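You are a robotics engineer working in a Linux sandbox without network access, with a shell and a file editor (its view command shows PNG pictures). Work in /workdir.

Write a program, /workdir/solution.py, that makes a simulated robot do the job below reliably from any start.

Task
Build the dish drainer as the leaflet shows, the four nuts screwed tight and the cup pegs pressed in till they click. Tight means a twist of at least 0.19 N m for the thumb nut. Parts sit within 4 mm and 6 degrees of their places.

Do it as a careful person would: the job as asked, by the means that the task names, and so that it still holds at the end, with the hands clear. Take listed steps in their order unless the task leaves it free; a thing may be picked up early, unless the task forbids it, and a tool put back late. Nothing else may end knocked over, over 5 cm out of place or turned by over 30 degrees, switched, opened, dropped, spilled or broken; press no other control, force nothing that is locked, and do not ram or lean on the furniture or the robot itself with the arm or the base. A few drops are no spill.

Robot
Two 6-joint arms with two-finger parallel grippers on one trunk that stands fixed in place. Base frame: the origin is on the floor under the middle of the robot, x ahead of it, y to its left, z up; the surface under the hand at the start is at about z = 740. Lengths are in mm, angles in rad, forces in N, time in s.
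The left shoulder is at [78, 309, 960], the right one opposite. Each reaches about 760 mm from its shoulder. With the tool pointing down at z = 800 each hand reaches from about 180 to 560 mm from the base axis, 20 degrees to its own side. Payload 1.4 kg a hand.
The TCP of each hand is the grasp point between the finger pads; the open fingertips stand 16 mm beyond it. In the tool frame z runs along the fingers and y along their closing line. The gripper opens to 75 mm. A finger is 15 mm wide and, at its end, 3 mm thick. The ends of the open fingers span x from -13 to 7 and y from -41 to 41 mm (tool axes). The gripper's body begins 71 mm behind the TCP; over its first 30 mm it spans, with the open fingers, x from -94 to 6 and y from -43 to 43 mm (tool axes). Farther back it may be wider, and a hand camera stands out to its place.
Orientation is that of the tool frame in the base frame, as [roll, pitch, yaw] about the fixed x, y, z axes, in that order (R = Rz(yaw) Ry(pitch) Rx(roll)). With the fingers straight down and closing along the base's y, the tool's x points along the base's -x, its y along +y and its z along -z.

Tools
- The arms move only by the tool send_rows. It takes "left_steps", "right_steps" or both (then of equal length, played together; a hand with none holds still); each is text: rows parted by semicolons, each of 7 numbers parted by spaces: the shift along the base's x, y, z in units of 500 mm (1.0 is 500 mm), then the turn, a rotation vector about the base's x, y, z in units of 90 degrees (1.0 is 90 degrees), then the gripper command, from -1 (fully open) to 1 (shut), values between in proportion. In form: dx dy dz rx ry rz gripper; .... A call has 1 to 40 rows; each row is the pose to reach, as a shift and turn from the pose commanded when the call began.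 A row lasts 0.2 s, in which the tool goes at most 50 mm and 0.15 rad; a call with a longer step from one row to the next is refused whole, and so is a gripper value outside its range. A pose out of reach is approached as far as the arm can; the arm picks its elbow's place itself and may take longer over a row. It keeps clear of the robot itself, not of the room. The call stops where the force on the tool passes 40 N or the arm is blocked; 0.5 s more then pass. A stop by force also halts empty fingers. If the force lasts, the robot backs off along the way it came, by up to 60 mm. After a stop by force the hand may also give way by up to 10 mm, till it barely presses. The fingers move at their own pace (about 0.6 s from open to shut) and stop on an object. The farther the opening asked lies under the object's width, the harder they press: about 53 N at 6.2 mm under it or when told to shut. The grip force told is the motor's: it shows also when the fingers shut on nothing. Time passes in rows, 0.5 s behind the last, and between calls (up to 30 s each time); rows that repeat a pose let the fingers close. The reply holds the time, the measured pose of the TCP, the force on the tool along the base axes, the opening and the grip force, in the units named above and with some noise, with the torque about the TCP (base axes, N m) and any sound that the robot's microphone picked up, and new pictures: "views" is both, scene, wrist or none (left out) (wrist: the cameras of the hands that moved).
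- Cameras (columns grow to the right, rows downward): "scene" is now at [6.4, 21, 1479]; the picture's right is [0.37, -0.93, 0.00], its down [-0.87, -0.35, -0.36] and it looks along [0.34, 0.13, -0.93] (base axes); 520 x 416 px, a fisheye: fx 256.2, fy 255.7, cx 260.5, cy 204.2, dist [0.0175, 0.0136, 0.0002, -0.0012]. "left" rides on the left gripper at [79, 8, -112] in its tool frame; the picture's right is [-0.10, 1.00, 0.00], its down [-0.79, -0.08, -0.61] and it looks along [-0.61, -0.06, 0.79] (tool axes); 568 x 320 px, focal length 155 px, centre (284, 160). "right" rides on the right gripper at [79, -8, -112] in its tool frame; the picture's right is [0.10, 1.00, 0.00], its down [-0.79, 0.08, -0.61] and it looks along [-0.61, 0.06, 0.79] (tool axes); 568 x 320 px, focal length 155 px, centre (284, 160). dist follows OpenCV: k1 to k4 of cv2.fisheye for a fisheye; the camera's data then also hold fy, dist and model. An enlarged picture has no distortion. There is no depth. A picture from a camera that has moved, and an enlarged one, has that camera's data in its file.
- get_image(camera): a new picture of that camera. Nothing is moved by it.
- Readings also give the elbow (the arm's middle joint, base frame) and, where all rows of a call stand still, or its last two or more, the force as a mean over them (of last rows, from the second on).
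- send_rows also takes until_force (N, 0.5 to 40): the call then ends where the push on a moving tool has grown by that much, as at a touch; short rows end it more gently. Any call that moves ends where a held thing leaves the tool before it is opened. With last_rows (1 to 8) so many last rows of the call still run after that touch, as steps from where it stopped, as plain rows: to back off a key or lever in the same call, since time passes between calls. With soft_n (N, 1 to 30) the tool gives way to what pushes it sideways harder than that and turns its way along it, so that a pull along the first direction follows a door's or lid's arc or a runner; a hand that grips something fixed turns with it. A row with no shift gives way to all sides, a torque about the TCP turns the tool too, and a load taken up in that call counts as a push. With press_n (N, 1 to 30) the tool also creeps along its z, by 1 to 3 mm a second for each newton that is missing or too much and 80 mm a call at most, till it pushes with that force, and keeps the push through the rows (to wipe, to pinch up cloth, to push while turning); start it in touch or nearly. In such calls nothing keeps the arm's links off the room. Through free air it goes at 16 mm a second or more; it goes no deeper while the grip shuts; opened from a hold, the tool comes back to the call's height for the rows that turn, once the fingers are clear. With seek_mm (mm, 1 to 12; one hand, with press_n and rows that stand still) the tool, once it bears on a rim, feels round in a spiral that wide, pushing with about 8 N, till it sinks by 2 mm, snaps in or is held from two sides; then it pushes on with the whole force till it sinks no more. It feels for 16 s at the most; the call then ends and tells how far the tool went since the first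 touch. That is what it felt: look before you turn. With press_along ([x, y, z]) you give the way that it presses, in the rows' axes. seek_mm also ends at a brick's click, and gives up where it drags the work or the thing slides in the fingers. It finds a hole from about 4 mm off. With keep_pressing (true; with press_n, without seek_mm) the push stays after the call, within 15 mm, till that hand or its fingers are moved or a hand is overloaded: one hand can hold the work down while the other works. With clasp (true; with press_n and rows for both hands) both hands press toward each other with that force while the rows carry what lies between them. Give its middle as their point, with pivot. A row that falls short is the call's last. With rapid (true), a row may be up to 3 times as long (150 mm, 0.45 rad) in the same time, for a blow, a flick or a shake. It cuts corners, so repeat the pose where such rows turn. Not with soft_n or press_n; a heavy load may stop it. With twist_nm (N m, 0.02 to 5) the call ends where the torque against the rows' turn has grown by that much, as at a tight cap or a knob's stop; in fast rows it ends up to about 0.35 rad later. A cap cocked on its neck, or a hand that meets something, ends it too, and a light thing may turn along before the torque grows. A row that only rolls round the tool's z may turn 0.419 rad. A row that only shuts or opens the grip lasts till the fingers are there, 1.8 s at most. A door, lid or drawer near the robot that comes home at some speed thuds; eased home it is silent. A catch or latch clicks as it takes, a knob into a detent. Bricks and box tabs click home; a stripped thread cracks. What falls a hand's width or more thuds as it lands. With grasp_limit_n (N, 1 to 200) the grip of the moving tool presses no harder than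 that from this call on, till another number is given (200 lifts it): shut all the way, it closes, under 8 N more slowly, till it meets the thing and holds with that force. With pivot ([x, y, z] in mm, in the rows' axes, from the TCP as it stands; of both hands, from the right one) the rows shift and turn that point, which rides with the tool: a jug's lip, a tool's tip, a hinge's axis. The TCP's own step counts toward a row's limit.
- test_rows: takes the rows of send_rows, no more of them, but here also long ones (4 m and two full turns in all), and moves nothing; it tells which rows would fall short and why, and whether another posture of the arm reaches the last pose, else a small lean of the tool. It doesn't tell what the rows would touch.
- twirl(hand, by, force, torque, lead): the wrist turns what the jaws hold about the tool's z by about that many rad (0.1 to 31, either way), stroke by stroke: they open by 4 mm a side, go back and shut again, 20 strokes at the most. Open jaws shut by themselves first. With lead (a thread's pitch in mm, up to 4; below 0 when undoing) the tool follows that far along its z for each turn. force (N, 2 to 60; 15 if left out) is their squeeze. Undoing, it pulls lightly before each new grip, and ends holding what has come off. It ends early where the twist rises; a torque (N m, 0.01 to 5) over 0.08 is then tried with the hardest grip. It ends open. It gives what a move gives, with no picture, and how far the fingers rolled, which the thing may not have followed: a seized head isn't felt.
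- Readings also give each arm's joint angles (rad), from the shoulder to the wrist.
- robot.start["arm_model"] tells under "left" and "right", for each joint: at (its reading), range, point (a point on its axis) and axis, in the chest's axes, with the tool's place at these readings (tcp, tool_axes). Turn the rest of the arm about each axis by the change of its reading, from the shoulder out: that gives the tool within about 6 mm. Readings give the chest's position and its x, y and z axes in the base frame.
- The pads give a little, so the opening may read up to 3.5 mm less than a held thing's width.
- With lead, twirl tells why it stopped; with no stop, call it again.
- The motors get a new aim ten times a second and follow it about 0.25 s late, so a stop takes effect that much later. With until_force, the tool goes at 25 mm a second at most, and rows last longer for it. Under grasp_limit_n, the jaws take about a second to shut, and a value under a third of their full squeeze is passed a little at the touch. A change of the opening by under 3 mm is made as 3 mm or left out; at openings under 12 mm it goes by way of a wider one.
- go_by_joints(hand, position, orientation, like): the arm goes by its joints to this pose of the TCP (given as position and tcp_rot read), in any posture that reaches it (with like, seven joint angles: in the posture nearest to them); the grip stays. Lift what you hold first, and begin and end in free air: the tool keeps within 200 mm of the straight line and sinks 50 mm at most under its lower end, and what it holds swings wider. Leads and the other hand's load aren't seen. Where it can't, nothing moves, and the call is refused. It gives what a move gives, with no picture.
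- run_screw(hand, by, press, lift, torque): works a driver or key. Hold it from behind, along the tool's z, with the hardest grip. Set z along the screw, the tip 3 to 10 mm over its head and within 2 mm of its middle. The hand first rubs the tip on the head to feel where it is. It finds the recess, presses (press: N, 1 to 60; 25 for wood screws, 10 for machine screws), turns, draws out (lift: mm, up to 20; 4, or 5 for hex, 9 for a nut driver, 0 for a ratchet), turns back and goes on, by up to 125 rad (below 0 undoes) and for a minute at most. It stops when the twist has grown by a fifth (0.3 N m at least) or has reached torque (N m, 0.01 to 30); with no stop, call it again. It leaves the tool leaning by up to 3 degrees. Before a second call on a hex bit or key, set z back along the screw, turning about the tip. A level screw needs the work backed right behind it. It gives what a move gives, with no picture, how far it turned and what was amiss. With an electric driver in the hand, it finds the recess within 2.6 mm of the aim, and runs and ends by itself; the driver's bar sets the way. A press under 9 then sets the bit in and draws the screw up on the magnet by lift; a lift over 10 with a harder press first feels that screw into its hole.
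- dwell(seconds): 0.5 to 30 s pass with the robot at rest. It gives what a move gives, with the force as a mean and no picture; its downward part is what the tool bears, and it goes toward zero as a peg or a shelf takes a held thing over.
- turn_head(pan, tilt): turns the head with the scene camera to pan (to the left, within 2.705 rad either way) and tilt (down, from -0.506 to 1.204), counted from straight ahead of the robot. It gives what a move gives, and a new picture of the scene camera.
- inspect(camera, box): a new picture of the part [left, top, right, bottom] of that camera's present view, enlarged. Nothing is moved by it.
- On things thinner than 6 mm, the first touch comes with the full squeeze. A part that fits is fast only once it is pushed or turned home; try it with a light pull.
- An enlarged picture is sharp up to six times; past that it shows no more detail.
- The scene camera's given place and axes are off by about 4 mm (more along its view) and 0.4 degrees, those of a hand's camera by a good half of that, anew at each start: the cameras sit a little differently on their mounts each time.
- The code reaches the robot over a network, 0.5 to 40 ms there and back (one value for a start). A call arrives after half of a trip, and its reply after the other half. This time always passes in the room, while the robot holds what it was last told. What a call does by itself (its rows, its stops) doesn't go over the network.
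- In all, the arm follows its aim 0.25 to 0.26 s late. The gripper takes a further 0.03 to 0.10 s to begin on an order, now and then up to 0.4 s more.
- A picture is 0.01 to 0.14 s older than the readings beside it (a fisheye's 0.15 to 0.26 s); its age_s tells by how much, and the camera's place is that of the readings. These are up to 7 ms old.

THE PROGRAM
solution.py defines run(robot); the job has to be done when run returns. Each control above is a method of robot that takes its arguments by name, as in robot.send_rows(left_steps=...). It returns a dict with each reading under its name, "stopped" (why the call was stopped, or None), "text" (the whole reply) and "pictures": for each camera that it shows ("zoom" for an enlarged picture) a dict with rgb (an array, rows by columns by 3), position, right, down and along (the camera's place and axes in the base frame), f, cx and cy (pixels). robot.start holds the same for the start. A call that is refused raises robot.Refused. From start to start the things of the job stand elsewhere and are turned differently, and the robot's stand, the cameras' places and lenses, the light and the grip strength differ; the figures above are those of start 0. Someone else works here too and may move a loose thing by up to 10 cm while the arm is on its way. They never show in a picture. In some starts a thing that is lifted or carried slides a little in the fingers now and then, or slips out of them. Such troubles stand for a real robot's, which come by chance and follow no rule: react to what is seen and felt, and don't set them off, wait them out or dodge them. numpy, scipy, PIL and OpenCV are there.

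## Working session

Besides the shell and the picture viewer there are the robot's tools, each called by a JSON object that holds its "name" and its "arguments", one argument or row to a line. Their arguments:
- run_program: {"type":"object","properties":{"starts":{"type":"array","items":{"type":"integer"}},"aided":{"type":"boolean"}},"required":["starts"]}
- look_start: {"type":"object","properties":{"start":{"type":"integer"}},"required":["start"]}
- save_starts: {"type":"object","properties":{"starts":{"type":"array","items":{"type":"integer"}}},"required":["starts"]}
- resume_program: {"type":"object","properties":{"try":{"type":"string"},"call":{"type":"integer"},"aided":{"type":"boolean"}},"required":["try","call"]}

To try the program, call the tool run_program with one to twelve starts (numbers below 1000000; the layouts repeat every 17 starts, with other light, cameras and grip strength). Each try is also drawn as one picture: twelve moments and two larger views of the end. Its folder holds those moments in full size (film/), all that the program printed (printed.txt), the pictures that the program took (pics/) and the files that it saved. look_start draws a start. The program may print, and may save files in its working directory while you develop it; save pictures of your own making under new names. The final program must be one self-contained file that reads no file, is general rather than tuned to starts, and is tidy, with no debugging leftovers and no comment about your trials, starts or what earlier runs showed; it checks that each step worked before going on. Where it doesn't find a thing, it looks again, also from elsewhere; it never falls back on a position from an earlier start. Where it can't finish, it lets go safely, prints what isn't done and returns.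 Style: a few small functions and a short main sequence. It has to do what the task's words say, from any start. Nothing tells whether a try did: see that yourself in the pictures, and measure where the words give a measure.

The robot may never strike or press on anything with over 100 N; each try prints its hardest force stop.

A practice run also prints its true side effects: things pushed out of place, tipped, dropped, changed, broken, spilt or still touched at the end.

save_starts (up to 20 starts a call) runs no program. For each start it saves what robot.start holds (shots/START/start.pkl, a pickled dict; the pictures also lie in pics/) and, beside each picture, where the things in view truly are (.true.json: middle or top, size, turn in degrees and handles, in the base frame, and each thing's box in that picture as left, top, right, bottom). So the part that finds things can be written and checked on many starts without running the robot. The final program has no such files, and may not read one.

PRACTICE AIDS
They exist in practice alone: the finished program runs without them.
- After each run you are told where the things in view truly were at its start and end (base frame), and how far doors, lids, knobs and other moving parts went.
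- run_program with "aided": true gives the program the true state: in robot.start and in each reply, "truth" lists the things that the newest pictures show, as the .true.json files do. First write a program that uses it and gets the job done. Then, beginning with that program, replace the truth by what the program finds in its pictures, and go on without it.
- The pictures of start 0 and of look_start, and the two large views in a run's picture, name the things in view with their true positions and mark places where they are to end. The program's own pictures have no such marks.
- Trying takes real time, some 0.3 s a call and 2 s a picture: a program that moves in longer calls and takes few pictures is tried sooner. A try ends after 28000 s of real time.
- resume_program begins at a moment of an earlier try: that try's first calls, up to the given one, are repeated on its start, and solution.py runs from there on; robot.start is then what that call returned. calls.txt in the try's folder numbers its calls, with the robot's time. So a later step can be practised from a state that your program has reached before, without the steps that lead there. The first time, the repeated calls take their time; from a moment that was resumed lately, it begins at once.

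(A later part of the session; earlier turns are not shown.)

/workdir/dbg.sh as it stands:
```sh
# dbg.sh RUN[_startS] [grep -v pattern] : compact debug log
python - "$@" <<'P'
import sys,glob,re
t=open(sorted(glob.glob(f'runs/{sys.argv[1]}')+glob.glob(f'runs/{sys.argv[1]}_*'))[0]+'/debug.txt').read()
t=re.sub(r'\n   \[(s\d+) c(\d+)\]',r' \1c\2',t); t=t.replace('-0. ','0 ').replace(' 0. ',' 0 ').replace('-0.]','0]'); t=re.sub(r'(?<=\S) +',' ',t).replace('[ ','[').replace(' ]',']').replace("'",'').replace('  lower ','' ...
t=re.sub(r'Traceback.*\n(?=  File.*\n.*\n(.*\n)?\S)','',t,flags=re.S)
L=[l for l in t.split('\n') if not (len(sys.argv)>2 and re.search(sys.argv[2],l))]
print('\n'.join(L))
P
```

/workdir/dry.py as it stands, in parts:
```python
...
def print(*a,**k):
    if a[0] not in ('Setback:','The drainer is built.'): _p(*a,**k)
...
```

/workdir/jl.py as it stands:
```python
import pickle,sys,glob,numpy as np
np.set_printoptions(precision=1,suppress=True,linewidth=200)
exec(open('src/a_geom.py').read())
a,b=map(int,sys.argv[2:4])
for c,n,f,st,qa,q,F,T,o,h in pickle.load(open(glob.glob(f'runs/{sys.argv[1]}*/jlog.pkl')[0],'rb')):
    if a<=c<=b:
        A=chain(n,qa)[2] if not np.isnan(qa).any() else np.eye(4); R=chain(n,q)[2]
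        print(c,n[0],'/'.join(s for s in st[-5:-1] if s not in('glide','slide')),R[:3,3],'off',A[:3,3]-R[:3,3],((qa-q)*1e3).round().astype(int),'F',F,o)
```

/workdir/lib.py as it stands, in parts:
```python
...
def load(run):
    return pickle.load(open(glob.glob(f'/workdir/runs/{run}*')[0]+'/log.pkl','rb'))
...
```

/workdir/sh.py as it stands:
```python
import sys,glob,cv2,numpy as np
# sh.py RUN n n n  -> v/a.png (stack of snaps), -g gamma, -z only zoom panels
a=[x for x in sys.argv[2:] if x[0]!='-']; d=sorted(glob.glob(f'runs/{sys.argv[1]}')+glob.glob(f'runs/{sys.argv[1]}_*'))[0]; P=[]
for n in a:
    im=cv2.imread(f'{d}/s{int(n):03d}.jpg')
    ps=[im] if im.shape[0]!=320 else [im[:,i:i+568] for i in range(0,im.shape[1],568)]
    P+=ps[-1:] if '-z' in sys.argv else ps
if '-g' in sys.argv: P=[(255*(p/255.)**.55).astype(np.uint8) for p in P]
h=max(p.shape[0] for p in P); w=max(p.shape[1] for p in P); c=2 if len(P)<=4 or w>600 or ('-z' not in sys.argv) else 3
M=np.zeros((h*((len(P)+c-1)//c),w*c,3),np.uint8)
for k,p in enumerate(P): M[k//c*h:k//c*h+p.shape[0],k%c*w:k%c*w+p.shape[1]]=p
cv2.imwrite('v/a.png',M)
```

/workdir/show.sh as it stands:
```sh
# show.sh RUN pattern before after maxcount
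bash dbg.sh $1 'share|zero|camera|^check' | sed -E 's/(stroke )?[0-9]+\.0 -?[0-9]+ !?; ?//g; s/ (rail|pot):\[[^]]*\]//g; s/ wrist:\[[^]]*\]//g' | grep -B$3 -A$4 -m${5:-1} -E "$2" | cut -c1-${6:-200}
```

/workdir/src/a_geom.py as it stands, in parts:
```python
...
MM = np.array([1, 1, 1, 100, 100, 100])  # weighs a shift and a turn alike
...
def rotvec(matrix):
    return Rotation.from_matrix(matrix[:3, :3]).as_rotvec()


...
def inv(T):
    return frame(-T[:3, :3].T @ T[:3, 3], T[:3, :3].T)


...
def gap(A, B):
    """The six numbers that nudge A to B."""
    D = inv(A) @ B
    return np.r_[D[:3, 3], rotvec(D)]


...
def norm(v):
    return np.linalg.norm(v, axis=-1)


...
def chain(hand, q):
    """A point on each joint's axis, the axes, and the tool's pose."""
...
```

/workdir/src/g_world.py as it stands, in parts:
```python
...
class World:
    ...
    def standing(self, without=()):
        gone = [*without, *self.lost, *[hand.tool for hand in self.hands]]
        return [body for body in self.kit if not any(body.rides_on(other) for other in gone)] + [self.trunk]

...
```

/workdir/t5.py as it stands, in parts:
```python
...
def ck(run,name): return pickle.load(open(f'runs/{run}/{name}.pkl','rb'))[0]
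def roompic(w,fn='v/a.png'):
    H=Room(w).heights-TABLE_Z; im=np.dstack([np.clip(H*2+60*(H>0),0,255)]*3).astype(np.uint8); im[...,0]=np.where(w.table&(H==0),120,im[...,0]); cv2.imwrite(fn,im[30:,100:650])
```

```bash
cd /workdir; bash show.sh 065_start193 "^rest" 0 22 3 150 | grep -v -E "miss|slide" | head -60
```

```text
rest nut [274.8 52.4 740.] [480. 350. 740.] 0.4723423653442318 left
  look {nut: 0.84} nut:[-0.2 0.5 0 0 0 0] s1c111
  TRUE nut stand [-3.1 1.3 0] tilt 0 
  look {nut: 0.83} nut:[-0.1 -0.2 0 0 0 0] s2c115
  TRUE nut stand [-3.2 1. 0] tilt 0 
  there nut [-0.6 0.8 2.4] [0.1 0.3 -0.3 1.7 1.2 1.7]
  lifted nut 24.8 [1.4 -1.8 -0.9] 0.4
  look {nut: 0.93} pinch:[-0.6 -0.1 -0.6 0.2 -1.3 -0.2] s3c129
  TRUE nut held [0.5 1.2 -2.3] tilt 0 
7.2 0 0.8; lower 1.0 0 1.4; lower -2.1 0 4.5; lower -2.5 1 6.4;
  look {nut: 0.84} nut:[-0.6 -0.4 0 0 0 0] s4c142
  TRUE nut stand [-0.4 0.5 0] tilt 0 
rest nut [339.7 92.1 740.] [300. 270. 740.] 0.9277859375111045 left
  look {nut: 0.82} nut:[0.5 -0.2 0 0 0 0] s5c147
  TRUE nut stand [-2.3 1.8 0] tilt 0 
  look {nut: 0.82} nut:[0 -0.1 0 0 0 0] s6c151
  TRUE nut stand [-2.1 1.9 0] tilt 0 
  there nut [-1. 1.6 0.8] [0 0 0 3.2 -0.7 1.8]
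  lifted nut 24.2 [0.2 0.1 -0.9] 0.7
  look {nut: 0.85} pinch:[0.2 0 0 0 1.5 0.1] s7c165
  TRUE nut held [-3.6 2.7 -3.9] tilt 1 
11.4 1 27.1; lower 10.2 2 34.5;
  look {nut: 0.42} nut:[1. 0.5 0 0 0 0] s8c176
  TRUE nut stand [-4.6 -2. -7.] tilt 55 
rest nut [334.7 151. 740.] [400. 310. 740.] 0.914882597412889 left
  look {nut: 0.78} nut:[-0.8 -0.8 0 0 0 0] s9c180
  TRUE nut stand [-3.1 1.2 0] tilt 0 
  look {nut: 0.83} nut:[-0.2 -0.3 0 0 0 0] s10c185
  TRUE nut stand [-3.3 0.9 0] tilt 0 
  there nut [-0.7 1.5 0.3] [0.4 0.1 0.1 -2.9 2.8 2.3]
  lifted nut 24.5 [0.9 -0.1 -1.9] 1.5
  look {nut: 0.74} pinch:[-0.8 0.1 -0.2 -0.1 -1. 0] s11c200
  TRUE nut held [-2.6 1.9 -1.5] tilt 0 
15.1 1 27.6; lower 15.2 2 26.7;
  look {nut: 0.49} nut:[-1.8 0.2 0 0 0 0] s12c211
  TRUE nut stand [-2.7 1.7 -6.] tilt 90 
shift [-160. -20. 0.] base 0.13234568882787442
  look {base: 1.0} base:[0.5 1.8 0 0 0 0.9] s13c220
  TRUE base stand [-2.9 1.8 -21.] tilt 0 
  look {base: 1.0} base:[-0.3 1.6 0 0 0 -0.4] s14c226
  TRUE base stand [-2.6 1.5 -21.] tilt 0 
  there rim [-4.4 -3.9 1.2] [0.4 0.1 0.3 -4.3 1. -1.6]
  pulled base [7.5 7.8 4.2] 4.0 [-158.3 -17.4 -0.3]
  look {base: 0.99} base:[-0.3 0.3 0 0 0 -1.4] s15c243
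```

```bash
cd /workdir; python sh.py 065_start200 43 44 47; ls runs/065_start200/film | head -20
```

```text
00_0s.png
01_58s.png
02_100s.png
03_172s.png
04_241s.png
05_334s.png
06_468s.png
07_656s.png
08_872s.png
09_1020s.png
10_1129s.png
11_1207s.png
```

View /workdir/v/a.png

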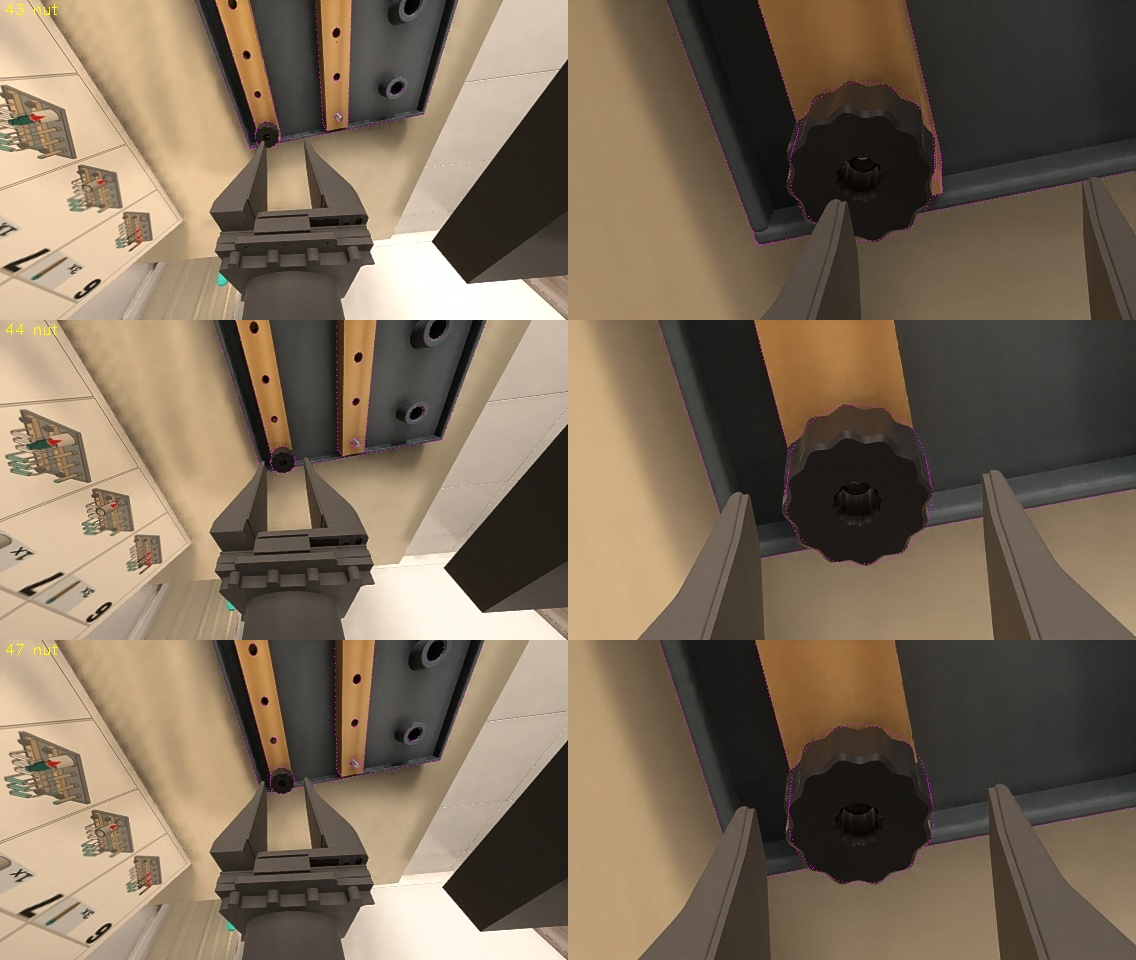

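```bash
cd /workdir; bash dbg.sh 065_start200 | grep -E "zero|share|camera" | cut -c1-120; bash dbg.sh 065_start200 | grep -E "look|touch|strokes" | tail -22 | sed -E 's/ (rail|pot|nut):\[[^]]*\]//g' | cut -c1-170; python jl.py 065_start200 507 523
```

```text
camera [-0.1 0.4 -1.5 0.2 -0.1 0.3]
left share 0.87 [6.4 17.4 -0.2] [28.2 29.2 22.8]
left share 0.85 [3.5 -3.6 3.4] [-16.4 16. -8.2]
left share 0.98 [-0.1 -0.9 1.6] [-9.5 13.8 -1.1]
left share 0.86 [-2.8 3.7 -2.3] [-10.5 -3.1 -5.4]
left share 1.00 [4. -4.7 0.6] [-12.7 4.9 -5.]
left share 0.91 [-2.9 2.6 -1.4] [-5.9 -2. -4.8]
left share 0.95 [1.2 -2.7 0.4] [-4.5 0.8 -5.7]
zero [-12.9 -2.6 12.6 26.5 -6.4 7.7] [3.1 2.4 -0.2]
camera [0.9 0 0.5 0 0.1 -0.7]
right share 0.51 [3.3 -15. -5.5] [-116.8 -25.7 -37.]
right share 0.82 [-3.2 -8.1 -4.6] [-50.8 94.2 -52.9]
right share 0.98 [7.4 -9.9 6.8] [-24.2 21.6 9.4]
right share 0.74 [-0.5 0.2 -0.3] [-0.8 13.9 3.9]
right share 0.93 [-2.6 -0.4 -0.5] [-7.9 -1.3 5.2]
right share 0.84 [1.2 -7.2 -6.2] [-13.5 -0.8 -0.2]
right share 0.91 [4.7 4.7 4.3] [0.1 8.7 2.6]
zero [-18.5 28.1 -9. 73.4 20.2 29.] [7.2 2.2 -0.2]
  look {nut: 0.85, base: 0.96, rail: 1.0} wrist:[0.1 0 -0.2 0.4 -1.1 -0.1] base:[-0.8 0.3 0 0 0 1.5] s47c548
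  touch [0.3 2.8 20.8] 9.521512445826602
strokes 2.104309850172089 [0 102. -54.]
  look {nut: 0.79, base: 0.94, rail: 0.98} wrist:[0 0 -1.2 -2.6 5.7 -0.5] base:[0.9 -0.4 0 0 0 -1.4] s49c570
  look {nut: 0.77, base: 0.93, rail: 1.0} wrist:[0.1 0.1 -0.2 -2.2 0.8 -0.2] base:[-0.8 0.3 0 0 0 1.4] s50c577
  touch [-1.4 1.9 21.1] 9.88755304509425
strokes 2.127524923551377 [0 102. -54.]
  look {nut: 0.74, base: 0.92, rail: 0.98} wrist:[0 -0.1 -1.4 -0.8 5. -2.1] base:[0.8 -1.3 0 0 0 -0.6] s52c599
  look {nut: 0.85, base: 0.94, rail: 1.0} wrist:[0 0 -0.1 -2.8 -0.3 0.3] base:[0.4 0 0 0 0 2.] s53c606
  touch [-3.7 1.8 19.8] 9.64972071760792
strokes 2.0249853036397427 [0 78. -78.]
  look {nut: 0.8, base: 0.98, rail: 0.97} wrist:[-0.1 -0.1 -1.6 -5.8 5.4 -2.8] base:[0.9 -1.5 0 0 0 -4.4] s55c628
  look {nut: 0.88, base: 1.0, rail: 0.89} wrist:[0.1 0.1 -0.3 3.5 0.5 1.5] base:[-0.2 0.7 0 0 0 0.9] s56c635
  touch [0.9 2.7 19.6] 9.578784166692571
strokes 2.1300898595538578 [0 102. -54.]
  look {nut: 0.78, base: 0.94, rail: 0.97} wrist:[0 0 -1.5 -2.9 5.8 0] base:[0.9 -0.3 0 0 0 0.7] s58c657
  look {nut: 0.83, base: 0.89, rail: 1.0} wrist:[0.1 0 -0.4 -1.3 1. -0.3] base:[-0.7 0.2 0 0 0 0.3] s59c664
  touch [0.4 1.3 19.6] 10.276528922789339
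strokes 2.1530222689112253 [0 102. -54.]
  look {nut: 0.75, base: 0.93, rail: 0.98} wrist:[0 -0.2 -1.5 -4.3 6. -2.6] base:[0.9 -1.5 0 0 0 2.2] s61c686
  look {nut: 0.83, base: 0.92, rail: 1.0} wrist:[0.1 0 -0.1 0.1 0 -0.7] base:[-0.3 -0.2 0 0 0 -0.2] s62c693
  touch [-1.3 1.4 21.6] 9.992104335505246
508 l move/go [355.4 208.8 827. ] off [18.  -7.5  2.4] [  0  -4 -26 -41 -11  17] F [ 3.6 -1.3 -0.4] 33.0
509 l travel/move/swing [404.4 191.8 818.7] off [18.1 -7.9  2. ] [ 45  26 -65   9  69  69] F [-0.2  0.2 -1.1] 38.1
510 l move/go [404.3 191.8 818.7] off [18.2 -7.9  2. ] [ 45  25 -63   6  69  69] F [ 0.   0.1 -0.3] 38.1
511 l approach/g/look_at/view [404.3 191.8 818.7] off [18.2 -7.9  2. ] [ 45  27 -65  10  69  69] F [-0.2 -0.6 -1.2] 38.1
513 l come_down/settle [403.  194.4 811. ] off [18.2 -8.8  1.1] [ 51  28 -66  10  77  74] F [-2.7 -0.4  0.4] 38.1
514 l screw/approach/come_down/settle [407.6 190.7 812. ] off [17.6 -9.1  1.1] [ 52  30 -69  16  79  79] F [-3.   1.  -0.4] 38.1
515 l screw/approach/come_down/settle [410.2 187.2 811.8] off [19.  -9.6  1.4] [ 52  35 -79  22  79  76] F [-1.8  0.5 -2.3] 38.1
516 l screw/approach/come_down/settle [414.5 185.2 811.6] off [18.7 -8.9  1.8] [ 49  33 -78  23  79  76] F [-4.8  1.7  0.7] 38.1
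517 l screw/approach/come_down/settle [419.6 185.4 812.4] off [17.6 -8.8  1.5] [ 49  32 -76  23  79  74] F [-2.6  0.3  0.9] 38.1
518 l approach/g/look_at/view [419.7 185.3 812.4] off [17.5 -8.7  1.5] [ 49  32 -75  23  79  73] F [-3.4  0.  -0.2] 38.1
520 l come_down/settle [411.3 186.9 802.5] off [ 9.9 -2.1 -9. ] [ 49  47 -59  26 105  68] F [-0.8  3.9 22.1] 37.7
521 l come_down/relax [406.3 190.2 805.3] off [ 5.  -3.3 -1.8] [ 46  25 -61  64  86  63] F [ 4.6 -0.9  2. ] 38.1
522 l back_off/relax [396.4 196.  805.7] off [ 9.9 -5.8 -0.4] [ 48  12 -47  27  78  73] F [ 3.2 -0.1  0.8] 38.1
523 l back_off/go [376.7 204.9 843.5] off [17.9 -8.5  3.3] [ 52   3 -44 -15  63  86] F [-0.3 -1.2 -1.3] 38.1
```

```bash
cd /workdir; python - <<'E'
import pickle,sys,numpy as np,glob
exec(open('src/a_geom.py').read())
np.set_printoptions(precision=1,suppress=True,linewidth=200)
for run in sorted(glob.glob('runs/065_*'))+sorted(glob.glob('runs/059_*')):
    J=pickle.load(open(run+'/jlog.pkl','rb')); out=[]
    last={}
    for c,h,fn,st,qa,q,F,tq,op,held in J:
        if st[-2:-1]==['glide'] and 'move' in st and 'go' in st and not np.isnan(qa).any():
            A,R=chain(h,qa)[2],chain(h,q)[2]; d=(A-R)[:3,3]; a=norm(rotvec(A@inv(R)))
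            big=norm(d[:2])>5.5 or a>0.035
            if big!=last.get(h,False): out.append(f'{c}{h[0]}{"+" if big else "-"}{norm(d[:2]):.0f}/{a*1e3:.0f}')
            last[h]=big
    print(run[5:],' '.join(out[:14]))
E
```

```text
065_start189 
065_start190 
065_start191 
065_start193 
065_start194 
065_start195 
065_start196 
065_start198 
065_start200 136l+18/71
065_start201 
065_start202 
065_start203 215r+11/48 1067r-3/24 1070r+11/57
059_start139 
059_start144 
059_start145 
059_start150 
059_start157 
059_start159 
059_start160 
059_start161 
059_start162 
059_start165 
059_start167 831l+8/43 871l-1/9 874l+6/26 881l-2/6 897l+7/35 904l-3/19
059_start168 
```

```bash
cd /workdir; python jl.py 065_start200 126 138; python jl.py 065_start203 200 217; grep -E "^13[0-2]\b" runs/065_start200/calls.txt | cut -c1-400
```

```text
126 l drag/settle [271.4 187.8 765. ] off [-24.1   8.9  -0.2] [  2   6   6  85 -22 -52] F [7.5 0.3 7.5] 3.7
127 l do_step/slide_aside/drag/settle [269.4 189.  764.8] off [-26.1  11.7  -0.1] [ -4   3  11  91 -20 -58] F [ 8.4 -2.7  6.7] 3.7
128 l do_step/slide_aside/drag/settle [269.1 189.4 764.9] off [-29.8  15.3  -0.2] [ -5   4  10 111 -10 -59] F [ 8.7 -4.9  4.1] 4.1
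129 l do_step/slide_aside/drag/settle [266.5 192.8 764.9] off [-31.2  15.9  -0.3] [ -7   3  12 115  -9 -56] F [ 9.1 -5.8  4.6] 4.1
130 l do_step/slide_aside/drag/settle [263.2 195.7 764.7] off [-31.9  16.   -0.1] [ -6   2  13 118  -6 -50] F [ 7.6 -6.5  6.3] 4.1
131 l drag/relax [266.8 195.  765.9] off [0. 0. 0.] [0 0 0 0 0 0] F [ 1.2 -1.6  8.5] 4.1
132 l do_step/slide_aside/drag/set_opening [266.  200.  765.7] off [ 0.8 -5.   0.2] [  0   0   1 -12 -24  11] F [ 2.  -0.1  9.5] 18.0
133 l lift_off/go [247.8 208.  797.4] off [17.9 -6.9  2.3] [ -6  -4 -11 -55  -1  16] F [ 1.2  0.2 -1.2] 18.0
134 l drag/g/look_at/view [247.8 208.  797.4] off [17.9 -6.9  2.3] [ -6  -4 -11 -55  -1  16] F [ 0.2  1.2 -1.1] 18.0
136 l move/go [320.7 215.4 841.7] off [16.9 -7.2  1. ] [ -1   0 -13 -54  -8  21] F [-2.5  1.2  0.3] 18.0
137 l travel/move/swing [319.2 257.6 830.3] off [18.7 -7.8  0.4] [ -3   3 -20 -51 -29  14] F [-3.6  1.1 -0.9] 36.0
138 l move/go [362.7 250.3 784.4] off [19.6 -8.3  1. ] [ -2   3 -25 -46 -29  19] F [-2.8  1.1  0.6] 36.0
200 r slide_aside/drag/close/set_opening [338.2   3.4 770.5] off [-0.1 -0.3 -0.1] [ 0  0  1  0  0 -1] F [ 0.7 -0.3  0.4] 3.9
201 r do_step/slide_aside/drag/close [338.2   3.4 770.5] off [-0.1 -0.3 -0.1] [ 0  0  1  0  0 -1] F [0.7 0.  0.1] 3.9
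202 r slide_aside/drag/close/set_opening [338.1   3.4 770.5] off [ 0.  -0.3 -0.1] [ 0  0  1  0  0 -1] F [ 0.2  0.7 -1.2] 3.9
203 r do_step/slide_aside/drag/close [338.1   3.4 770.5] off [ 0.  -0.3 -0.1] [ 0  0  1  0  0 -1] F [ 0.5 -0.7  0.7] 3.9
204 r drag/go [236.   22.6 771.2] off [-12.9   1.6  -1.9] [  6  -1   5   6 -53  34] F [8.9 3.4 0.9] 3.9
205 r drag/settle [236.   22.6 771.3] off [-12.9   1.6  -2. ] [  6   0   5   6 -53  34] F [7.4 3.5 0. ] 3.9
206 r do_step/slide_aside/drag/settle [234.2  23.3 770.6] off [-15.1   2.2  -2.8] [  7   1   6   5 -64  35] F [8.2 1.7 4.5] 3.9
207 r do_step/slide_aside/drag/settle [233.1  23.4 770.6] off [-18.    2.8  -3.8] [  8   3   5   6 -80  37] F [ 8.6 -1.   6.3] 3.9
208 r do_step/slide_aside/drag/settle [233.1  23.4 770.7] off [0. 0. 0.] [0 0 0 0 0 0] F [8.4 0.3 5.3] 3.9
209 r drag/relax [233.1  23.4 770.7] off [0. 0. 0.] [0 0 0 0 0 0] F [9.  0.4 5.2] 3.9
210 r do_step/slide_aside/drag/set_opening [226.6  25.4 769.3] off [ 6.5 -2.   1.4] [ -6  -3   1  -3  24 -11] F [4.  0.5 4.1] 18.4
211 r lift_off/go [226.3  25.5 770.4] off [0. 0. 0.] [0 0 0 0 0 0] F [ 4.9  2.1 -2.4] 18.4
212 l back_off/relax [ 118.3  537.2 1023.7] off [0.4 0.2 0.1] [ 1  1 -1  0 -1  1] F [ 0.7  0.7 -0.1] 31.3
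213 r back_off/relax [226.2  25.5 770.4] off [ 0.1 -0.  -0. ] [0 0 0 0 0 0] F [ 4.8  2.7 -2.8] 18.4
214 r back_off/go [213.8  25.1 810.8] off [10.  -0.2  0.5] [ -3   2  -2 -13  45 -18] F [ 0.9  1.8 -1.3] 17.9
215 r move/go [295.8  25.5 857.4] off [11.3 -1.1 -0.6] [ -5   7  -6 -16  43 -18] F [-1.9 -3.1  0.3] 17.9
217 r park/move/swing [ 250.8 -546.1 1102.9] off [11.  -0.  -0.4] [ 61  58 -67  43  75  45] F [ 3.3 -3.1  1.9] 17.9
130 226.9 s send_rows
131 228.0 s send_rows
132 229.1 s send_rows
```

```bash
cd /workdir; grep -h SHORT runs/0[3-6]*/debug.txt | sed -E 's/ [0-9]+$//' | sed -E 's/[0-9]+\.[0-9]+/N/g; s/[0-9]+/n/g' | sort | uniq -c | sort -rn | head; grep -c SHORT runs/0[5-6]*/debug.txt | grep -v ":0" | tr '\n' ' '; echo; bash dbg.sh 065_start196 | grep -E "^(find|check|plan|SETBACK|shift|relay|rest|CHECKP)" | cut -c1-110 | sed -n '1,200p' | grep -v "^check" | sed -n '12,62p'
```

```text
     20 SHORT : row n (row n: the arm would meet the robot's body; short by N mm and N rad)
      5 SHORT : row n (row n: the arm can't take that pose from this posture; short by N mm and N rad)
      1 SHORT : row n (row n: joint n at its end (n is at the shoulder); short by N mm and N rad)
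runs/052_start51/debug.txt:2 runs/053_start94/debug.txt:7 runs/054_start115/debug.txt:2 runs/054_start118/debug.txt:2 runs/054_start128/debug.txt:2 runs/058_start149/debug.txt:4 runs/061_start183/debug.txt:3 runs/065_start196/debug.txt:1 runs/065_start200/debug.txt:1 runs/065_start203/debug.txt:2 
find nut 0.55 [180.1 -51.6 740.] s1c113
find nut 0.51 [634.9 -70.7 740.] s2c122
find nut 0.59 [238.8 -357. 740.] s3c131
find nut 0.36 [614.8 -85.7 740.] s4c140
find nut 0.84 [179.6 -48.2 740.] s5c148
CHECKPOINT rail 148
shift [-30. -30. 0.] base inf
CHECKPOINT rail2 148
plan rail 0.0 left [361.8 308.6 740.] [0 78. 8.8]
SETBACK the rail is not where it was [<lambda>, build, do_step, add_next, <genexpr>, add_part, carry, take, ap
find rail 0.65 [361.3 308.7 740.]
find nut 0.71 [258.6 376.7 740.] s7c171
CHECKPOINT rail 171
shift [-30. -30. 0.] base inf
CHECKPOINT rail2 171
plan rail 0.0 left [361.6 250.6 740.] [0 78. 8.8]
SETBACK the rail is not where it was [<lambda>, build, do_step, add_next, <genexpr>, add_part, carry, take, ap
find rail 0.72 [361.2 250.8 740.] s9c190
CHECKPOINT rail 190
shift [-30. -30. 0.] base inf
CHECKPOINT rail2 190
plan rail 0.3 left [361.3 308.7 740.] [0 78. 8.8]
CHECKPOINT rail1 243
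plan rail 0.0 left [361.2 250.8 740.] [0 -2. 8.8]
SETBACK the rail is not where it was [<lambda>, build, do_step, add_next, <genexpr>, add_part, carry, take, ap
find rail 0.75 [266.6 279.2 740.] s18c262
CHECKPOINT rail 262
shift [0. 0 0.] base inf
CHECKPOINT rail1 262
plan rail 0.0 left [266.6 279.2 740.] [0 -2. 8.8]
SETBACK the left hand finds no free way to [361. 53. 817.] [<lambda>, build, do_step, add_next, <genexpr>, add
CHECKPOINT nut 342
shift [0. 0 0.] base inf
CHECKPOINT nut4 342
plan nut 0.1 left [258.6 376.7 740.] [-125. 78. 35.]
CHECKPOINT nut3s 409
CHECKPOINT nut3 505
plan nut 0.0 right [241.6 -362.6 740.] [125. 78. 35.]
CHECKPOINT nut2s 577
CHECKPOINT nut2 730
plan nut 3.5 left [179.6 -48.2 740.] [-125. -2. 35.]
SETBACK the left hand finds no free way to [364. 177. 809.] [<lambda>, build, do_step, add_next, <genexpr>, ad
CHECKPOINT nut 822
shift [0. 0 0.] base inf
CHECKPOINT nut1s 822
CHECKPOINT nut1 917
plan nut inf None [514.1 -73.3 740.] [125. -2. 35.]
SETBACK no hand can bring a nut to its place [<lambda>, build, do_step, add_next] 917
CHECKPOINT nut 932
shift [0. 0 0.] base inf
CHECKPOINT nut1 932
```

```bash
cd /workdir; cat t5.py; cat > v1.py <<'E'
exec(open('t5.py').read())
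w=ck('065_start196','nut1'); roompic(w)
for b in w.standing(): print(b.kind,b.place,b.parent and b.parent.kind)
E
python v1.py
```

```text
exec(open('lib.py').read())
import __main__
Body.__setstate__=lambda s,d:s.__dict__.update(d,solids=SHAPES.get(d['kind'],[]))
def ck(run,name): return pickle.load(open(f'runs/{run}/{name}.pkl','rb'))[0]
def roompic(w,fn='v/a.png'):
    H=Room(w).heights-TABLE_Z; im=np.dstack([np.clip(H*2+60*(H>0),0,255)]*3).astype(np.uint8); im[...,0]=np.where(w.table&(H==0),120,im[...,0]); cv2.imwrite(fn,im[30:,100:650])
base [358.07  56.27 740.  ] None
hoop holder [ 354.43 -189.38  740.  ] None
peg holder [392.97 398.96 740.  ] None
rail [356.24  55.91 749.2 ] base
rail [436.83  52.96 748.98] base
divider [ 358.55 -317.29  740.  ] None
pot [ 455.04 -375.09  740.  ] None
nut [514.14 -73.35 740.  ] None
nut [431.29 -71.9  768.7 ] base
nut [441.34 177.76 768.72] base
nut [360.74 180.86 768.65] base
low hoop [ 249.46 -186.74  745.  ] hoop holder
low hoop [ 291.45 -187.8   745.  ] hoop holder
low hoop [ 333.44 -188.85  745.  ] hoop holder
tall hoop [ 375.42 -189.91  745.  ] hoop holder
tall hoop [ 417.41 -190.96  745.  ] hoop holder
tall hoop [ 459.4  -192.02  745.  ] hoop holder
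peg [446.52 411.48 745.  ] peg holder
peg [392.97 398.96 745.  ] peg holder
peg [339.41 386.44 745.  ] peg holder
trunk [0. 0. 0.] None
```

View /workdir/v/a.png

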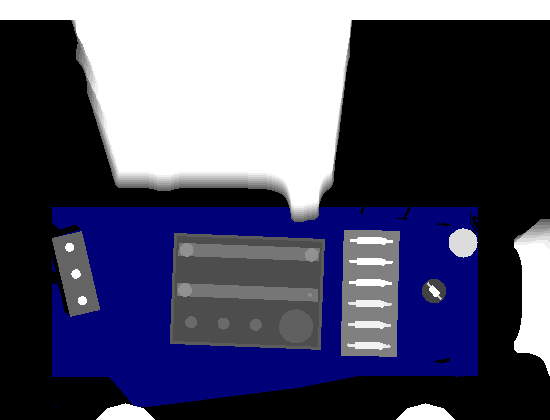

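```bash
cd /workdir; bash dbg.sh 065_start196 | grep -E "^(find|check)" | cut -c1-110 | sed -n '1,16p;60,80p' | tr '\n' ';'; ls runs/065_start196/s*.jpg | tail -1; f=$(ls runs/065_start196/s*.jpg | tail -1); python - <<E
import cv2,numpy as np
a=cv2.imread('runs/065_start196/s000.jpg')[100:450,130:650]; b=cv2.imread('$f')[100:450,130:650]
cv2.imwrite('v/a.png',cv2.resize(np.vstack([a,b]),None,fx=1.5,fy=1.5))
E
```

```text
find base 0.67 [364. 51.5 740.];find hoop holder 0.44 [354.4 -189.4 740.];find peg holder 0.66 [393. 399. 740.];find rail 0.73 [361.6 250.6 740.];find rail 0.68 [361.8 308.6 740.];find divider 0.84 [358.6 -317.3 740.];find pot 0.47 [455. -375.1 740.];find nut 0.91 [514.1 -73.3 740.];find nut 0.91 [241.6 -362.6 740.];find nut 0.75 [259.1 376.8 740.];find nut 0.41 [202.4 -588.4 740.] s0c15;find nut 0.55 [180.1 -51.6 740.] s1c113;find nut 0.51 [634.9 -70.7 740.] s2c122;find nut 0.59 [238.8 -357. 740.] s3c131;find nut 0.36 [614.8 -85.7 740.] s4c140;find nut 0.84 [179.6 -48.2 740.] s5c148;check nut 0.75 [513.5 -72.9 740.] s59c772;check base 0.75 [365.7 54.1 740.];check hoop holder 0.41 [354.4 -189.4 740.];check peg holder 0.69 [392.3 398.9 740.];check divider 0.77 [358.5 -317.3 740.];check pot 0.63 [454.9 -374.3 740.];check nut 0.75 [513.5 -72.9 740.] s72c932;check base 0.76 [365.7 54.1 740.];check hoop holder 0.41 [354.4 -189.4 740.];check peg holder 0.69 [392.3 398.9 740.];check divider 0.77 [358.4 -317.2 740.];check pot 0.47 [454.8 -374.5 740.];check nut 0.72 [513.5 -72.9 740.] s73c943;check base 0.75 [365.7 54.1 740.];check hoop holder 0.4 [354.4 -189.5 740.];check peg holder 0.69 [392.3 398.9 740.];check divider 0.77 [358.5 -317.2 740.];check pot 0.54 [454.8 -374.4 740.];check nut 0.75 [513.5 -72.9 740.] s74c954;check base 0.76 [365.7 54.1 740.];check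 hoop holder 0.4 [354.4 -189.4 740.];runs/065_start196/s077.jpg
```

View /workdir/v/a.png

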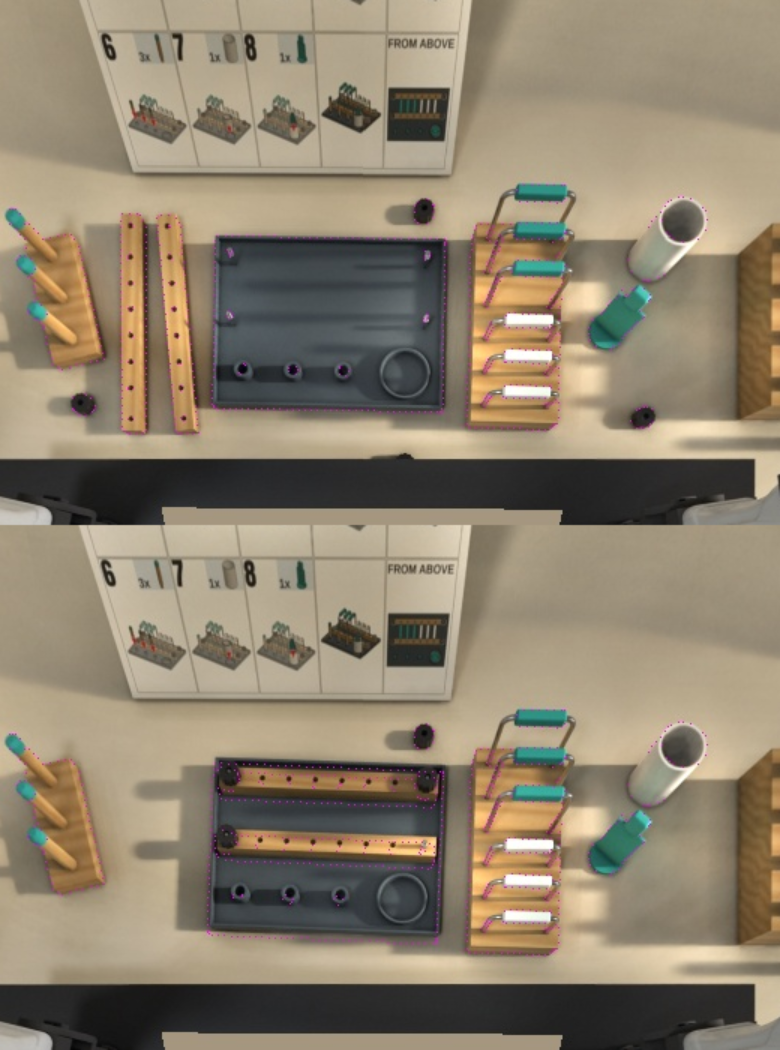

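```bash
cd /workdir; python - <<'E'
import pickle,sys,numpy as np,glob
exec(open('src/a_geom.py').read())
np.set_printoptions(precision=1,suppress=True,linewidth=200)
V=[]
for run in sorted(glob.glob('runs/065_*'))+sorted(glob.glob('runs/059_*')):
    if run[-3:] in('200','203','167'): continue
    J=pickle.load(open(run+'/jlog.pkl','rb')); prev={}
    for c,h,fn,st,qa,q,F,tq,op,held in J:
        if 'swing' in st and h in prev and not prev[h][0]: V.append(prev[h][1])
        if not np.isnan(qa).any(): prev[h]=('swing' in st, norm(gap(chain(h,qa)[2],chain(h,q)[2])*MM))
print(len(V),np.percentile(V,[50,90,99,99.9,100]))
E
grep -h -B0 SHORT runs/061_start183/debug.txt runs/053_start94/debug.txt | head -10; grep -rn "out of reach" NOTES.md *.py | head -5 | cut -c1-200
```

```text
1730 [1.4 2.4 3.8 5.  6.5]
SHORT : row 3 (row 3: the arm would meet the robot's body; short by 11.0 mm and 0.035 rad) 126
--
SHORT : row 1 (row 1: the arm can't take that pose from this posture; short by 0.0 mm and 0.07 rad) 340
--
SHORT : row 1 (row 1: the arm can't take that pose from this posture; short by 0.0 mm and 0.052 rad) 404
--
SHORT : row 5 (row 5: the arm would meet the robot's body; short by 7.0 mm and 0.0 rad) 821
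--
SHORT : row 3 (row 3: the arm would meet the robot's body; short by 8.0 mm and 0.0 rad) 823
--
dev3.py:14:                if 'out of reach' in l: debug('SHORT',l[l.index(':'):],CALLS[0])
final_solution.py:671:            last, short = aims[i:i + 40][-1], f"{self.name} hand out of reach" in reply["text"]
solution.py:665:            last, short = aims[i:i + 40][-1], f"{self.name} hand out of reach" in reply["text"]
solution.py:2157:                if 'out of reach' in l: debug('SHORT',l[l.index(':'):],CALLS[0])
```

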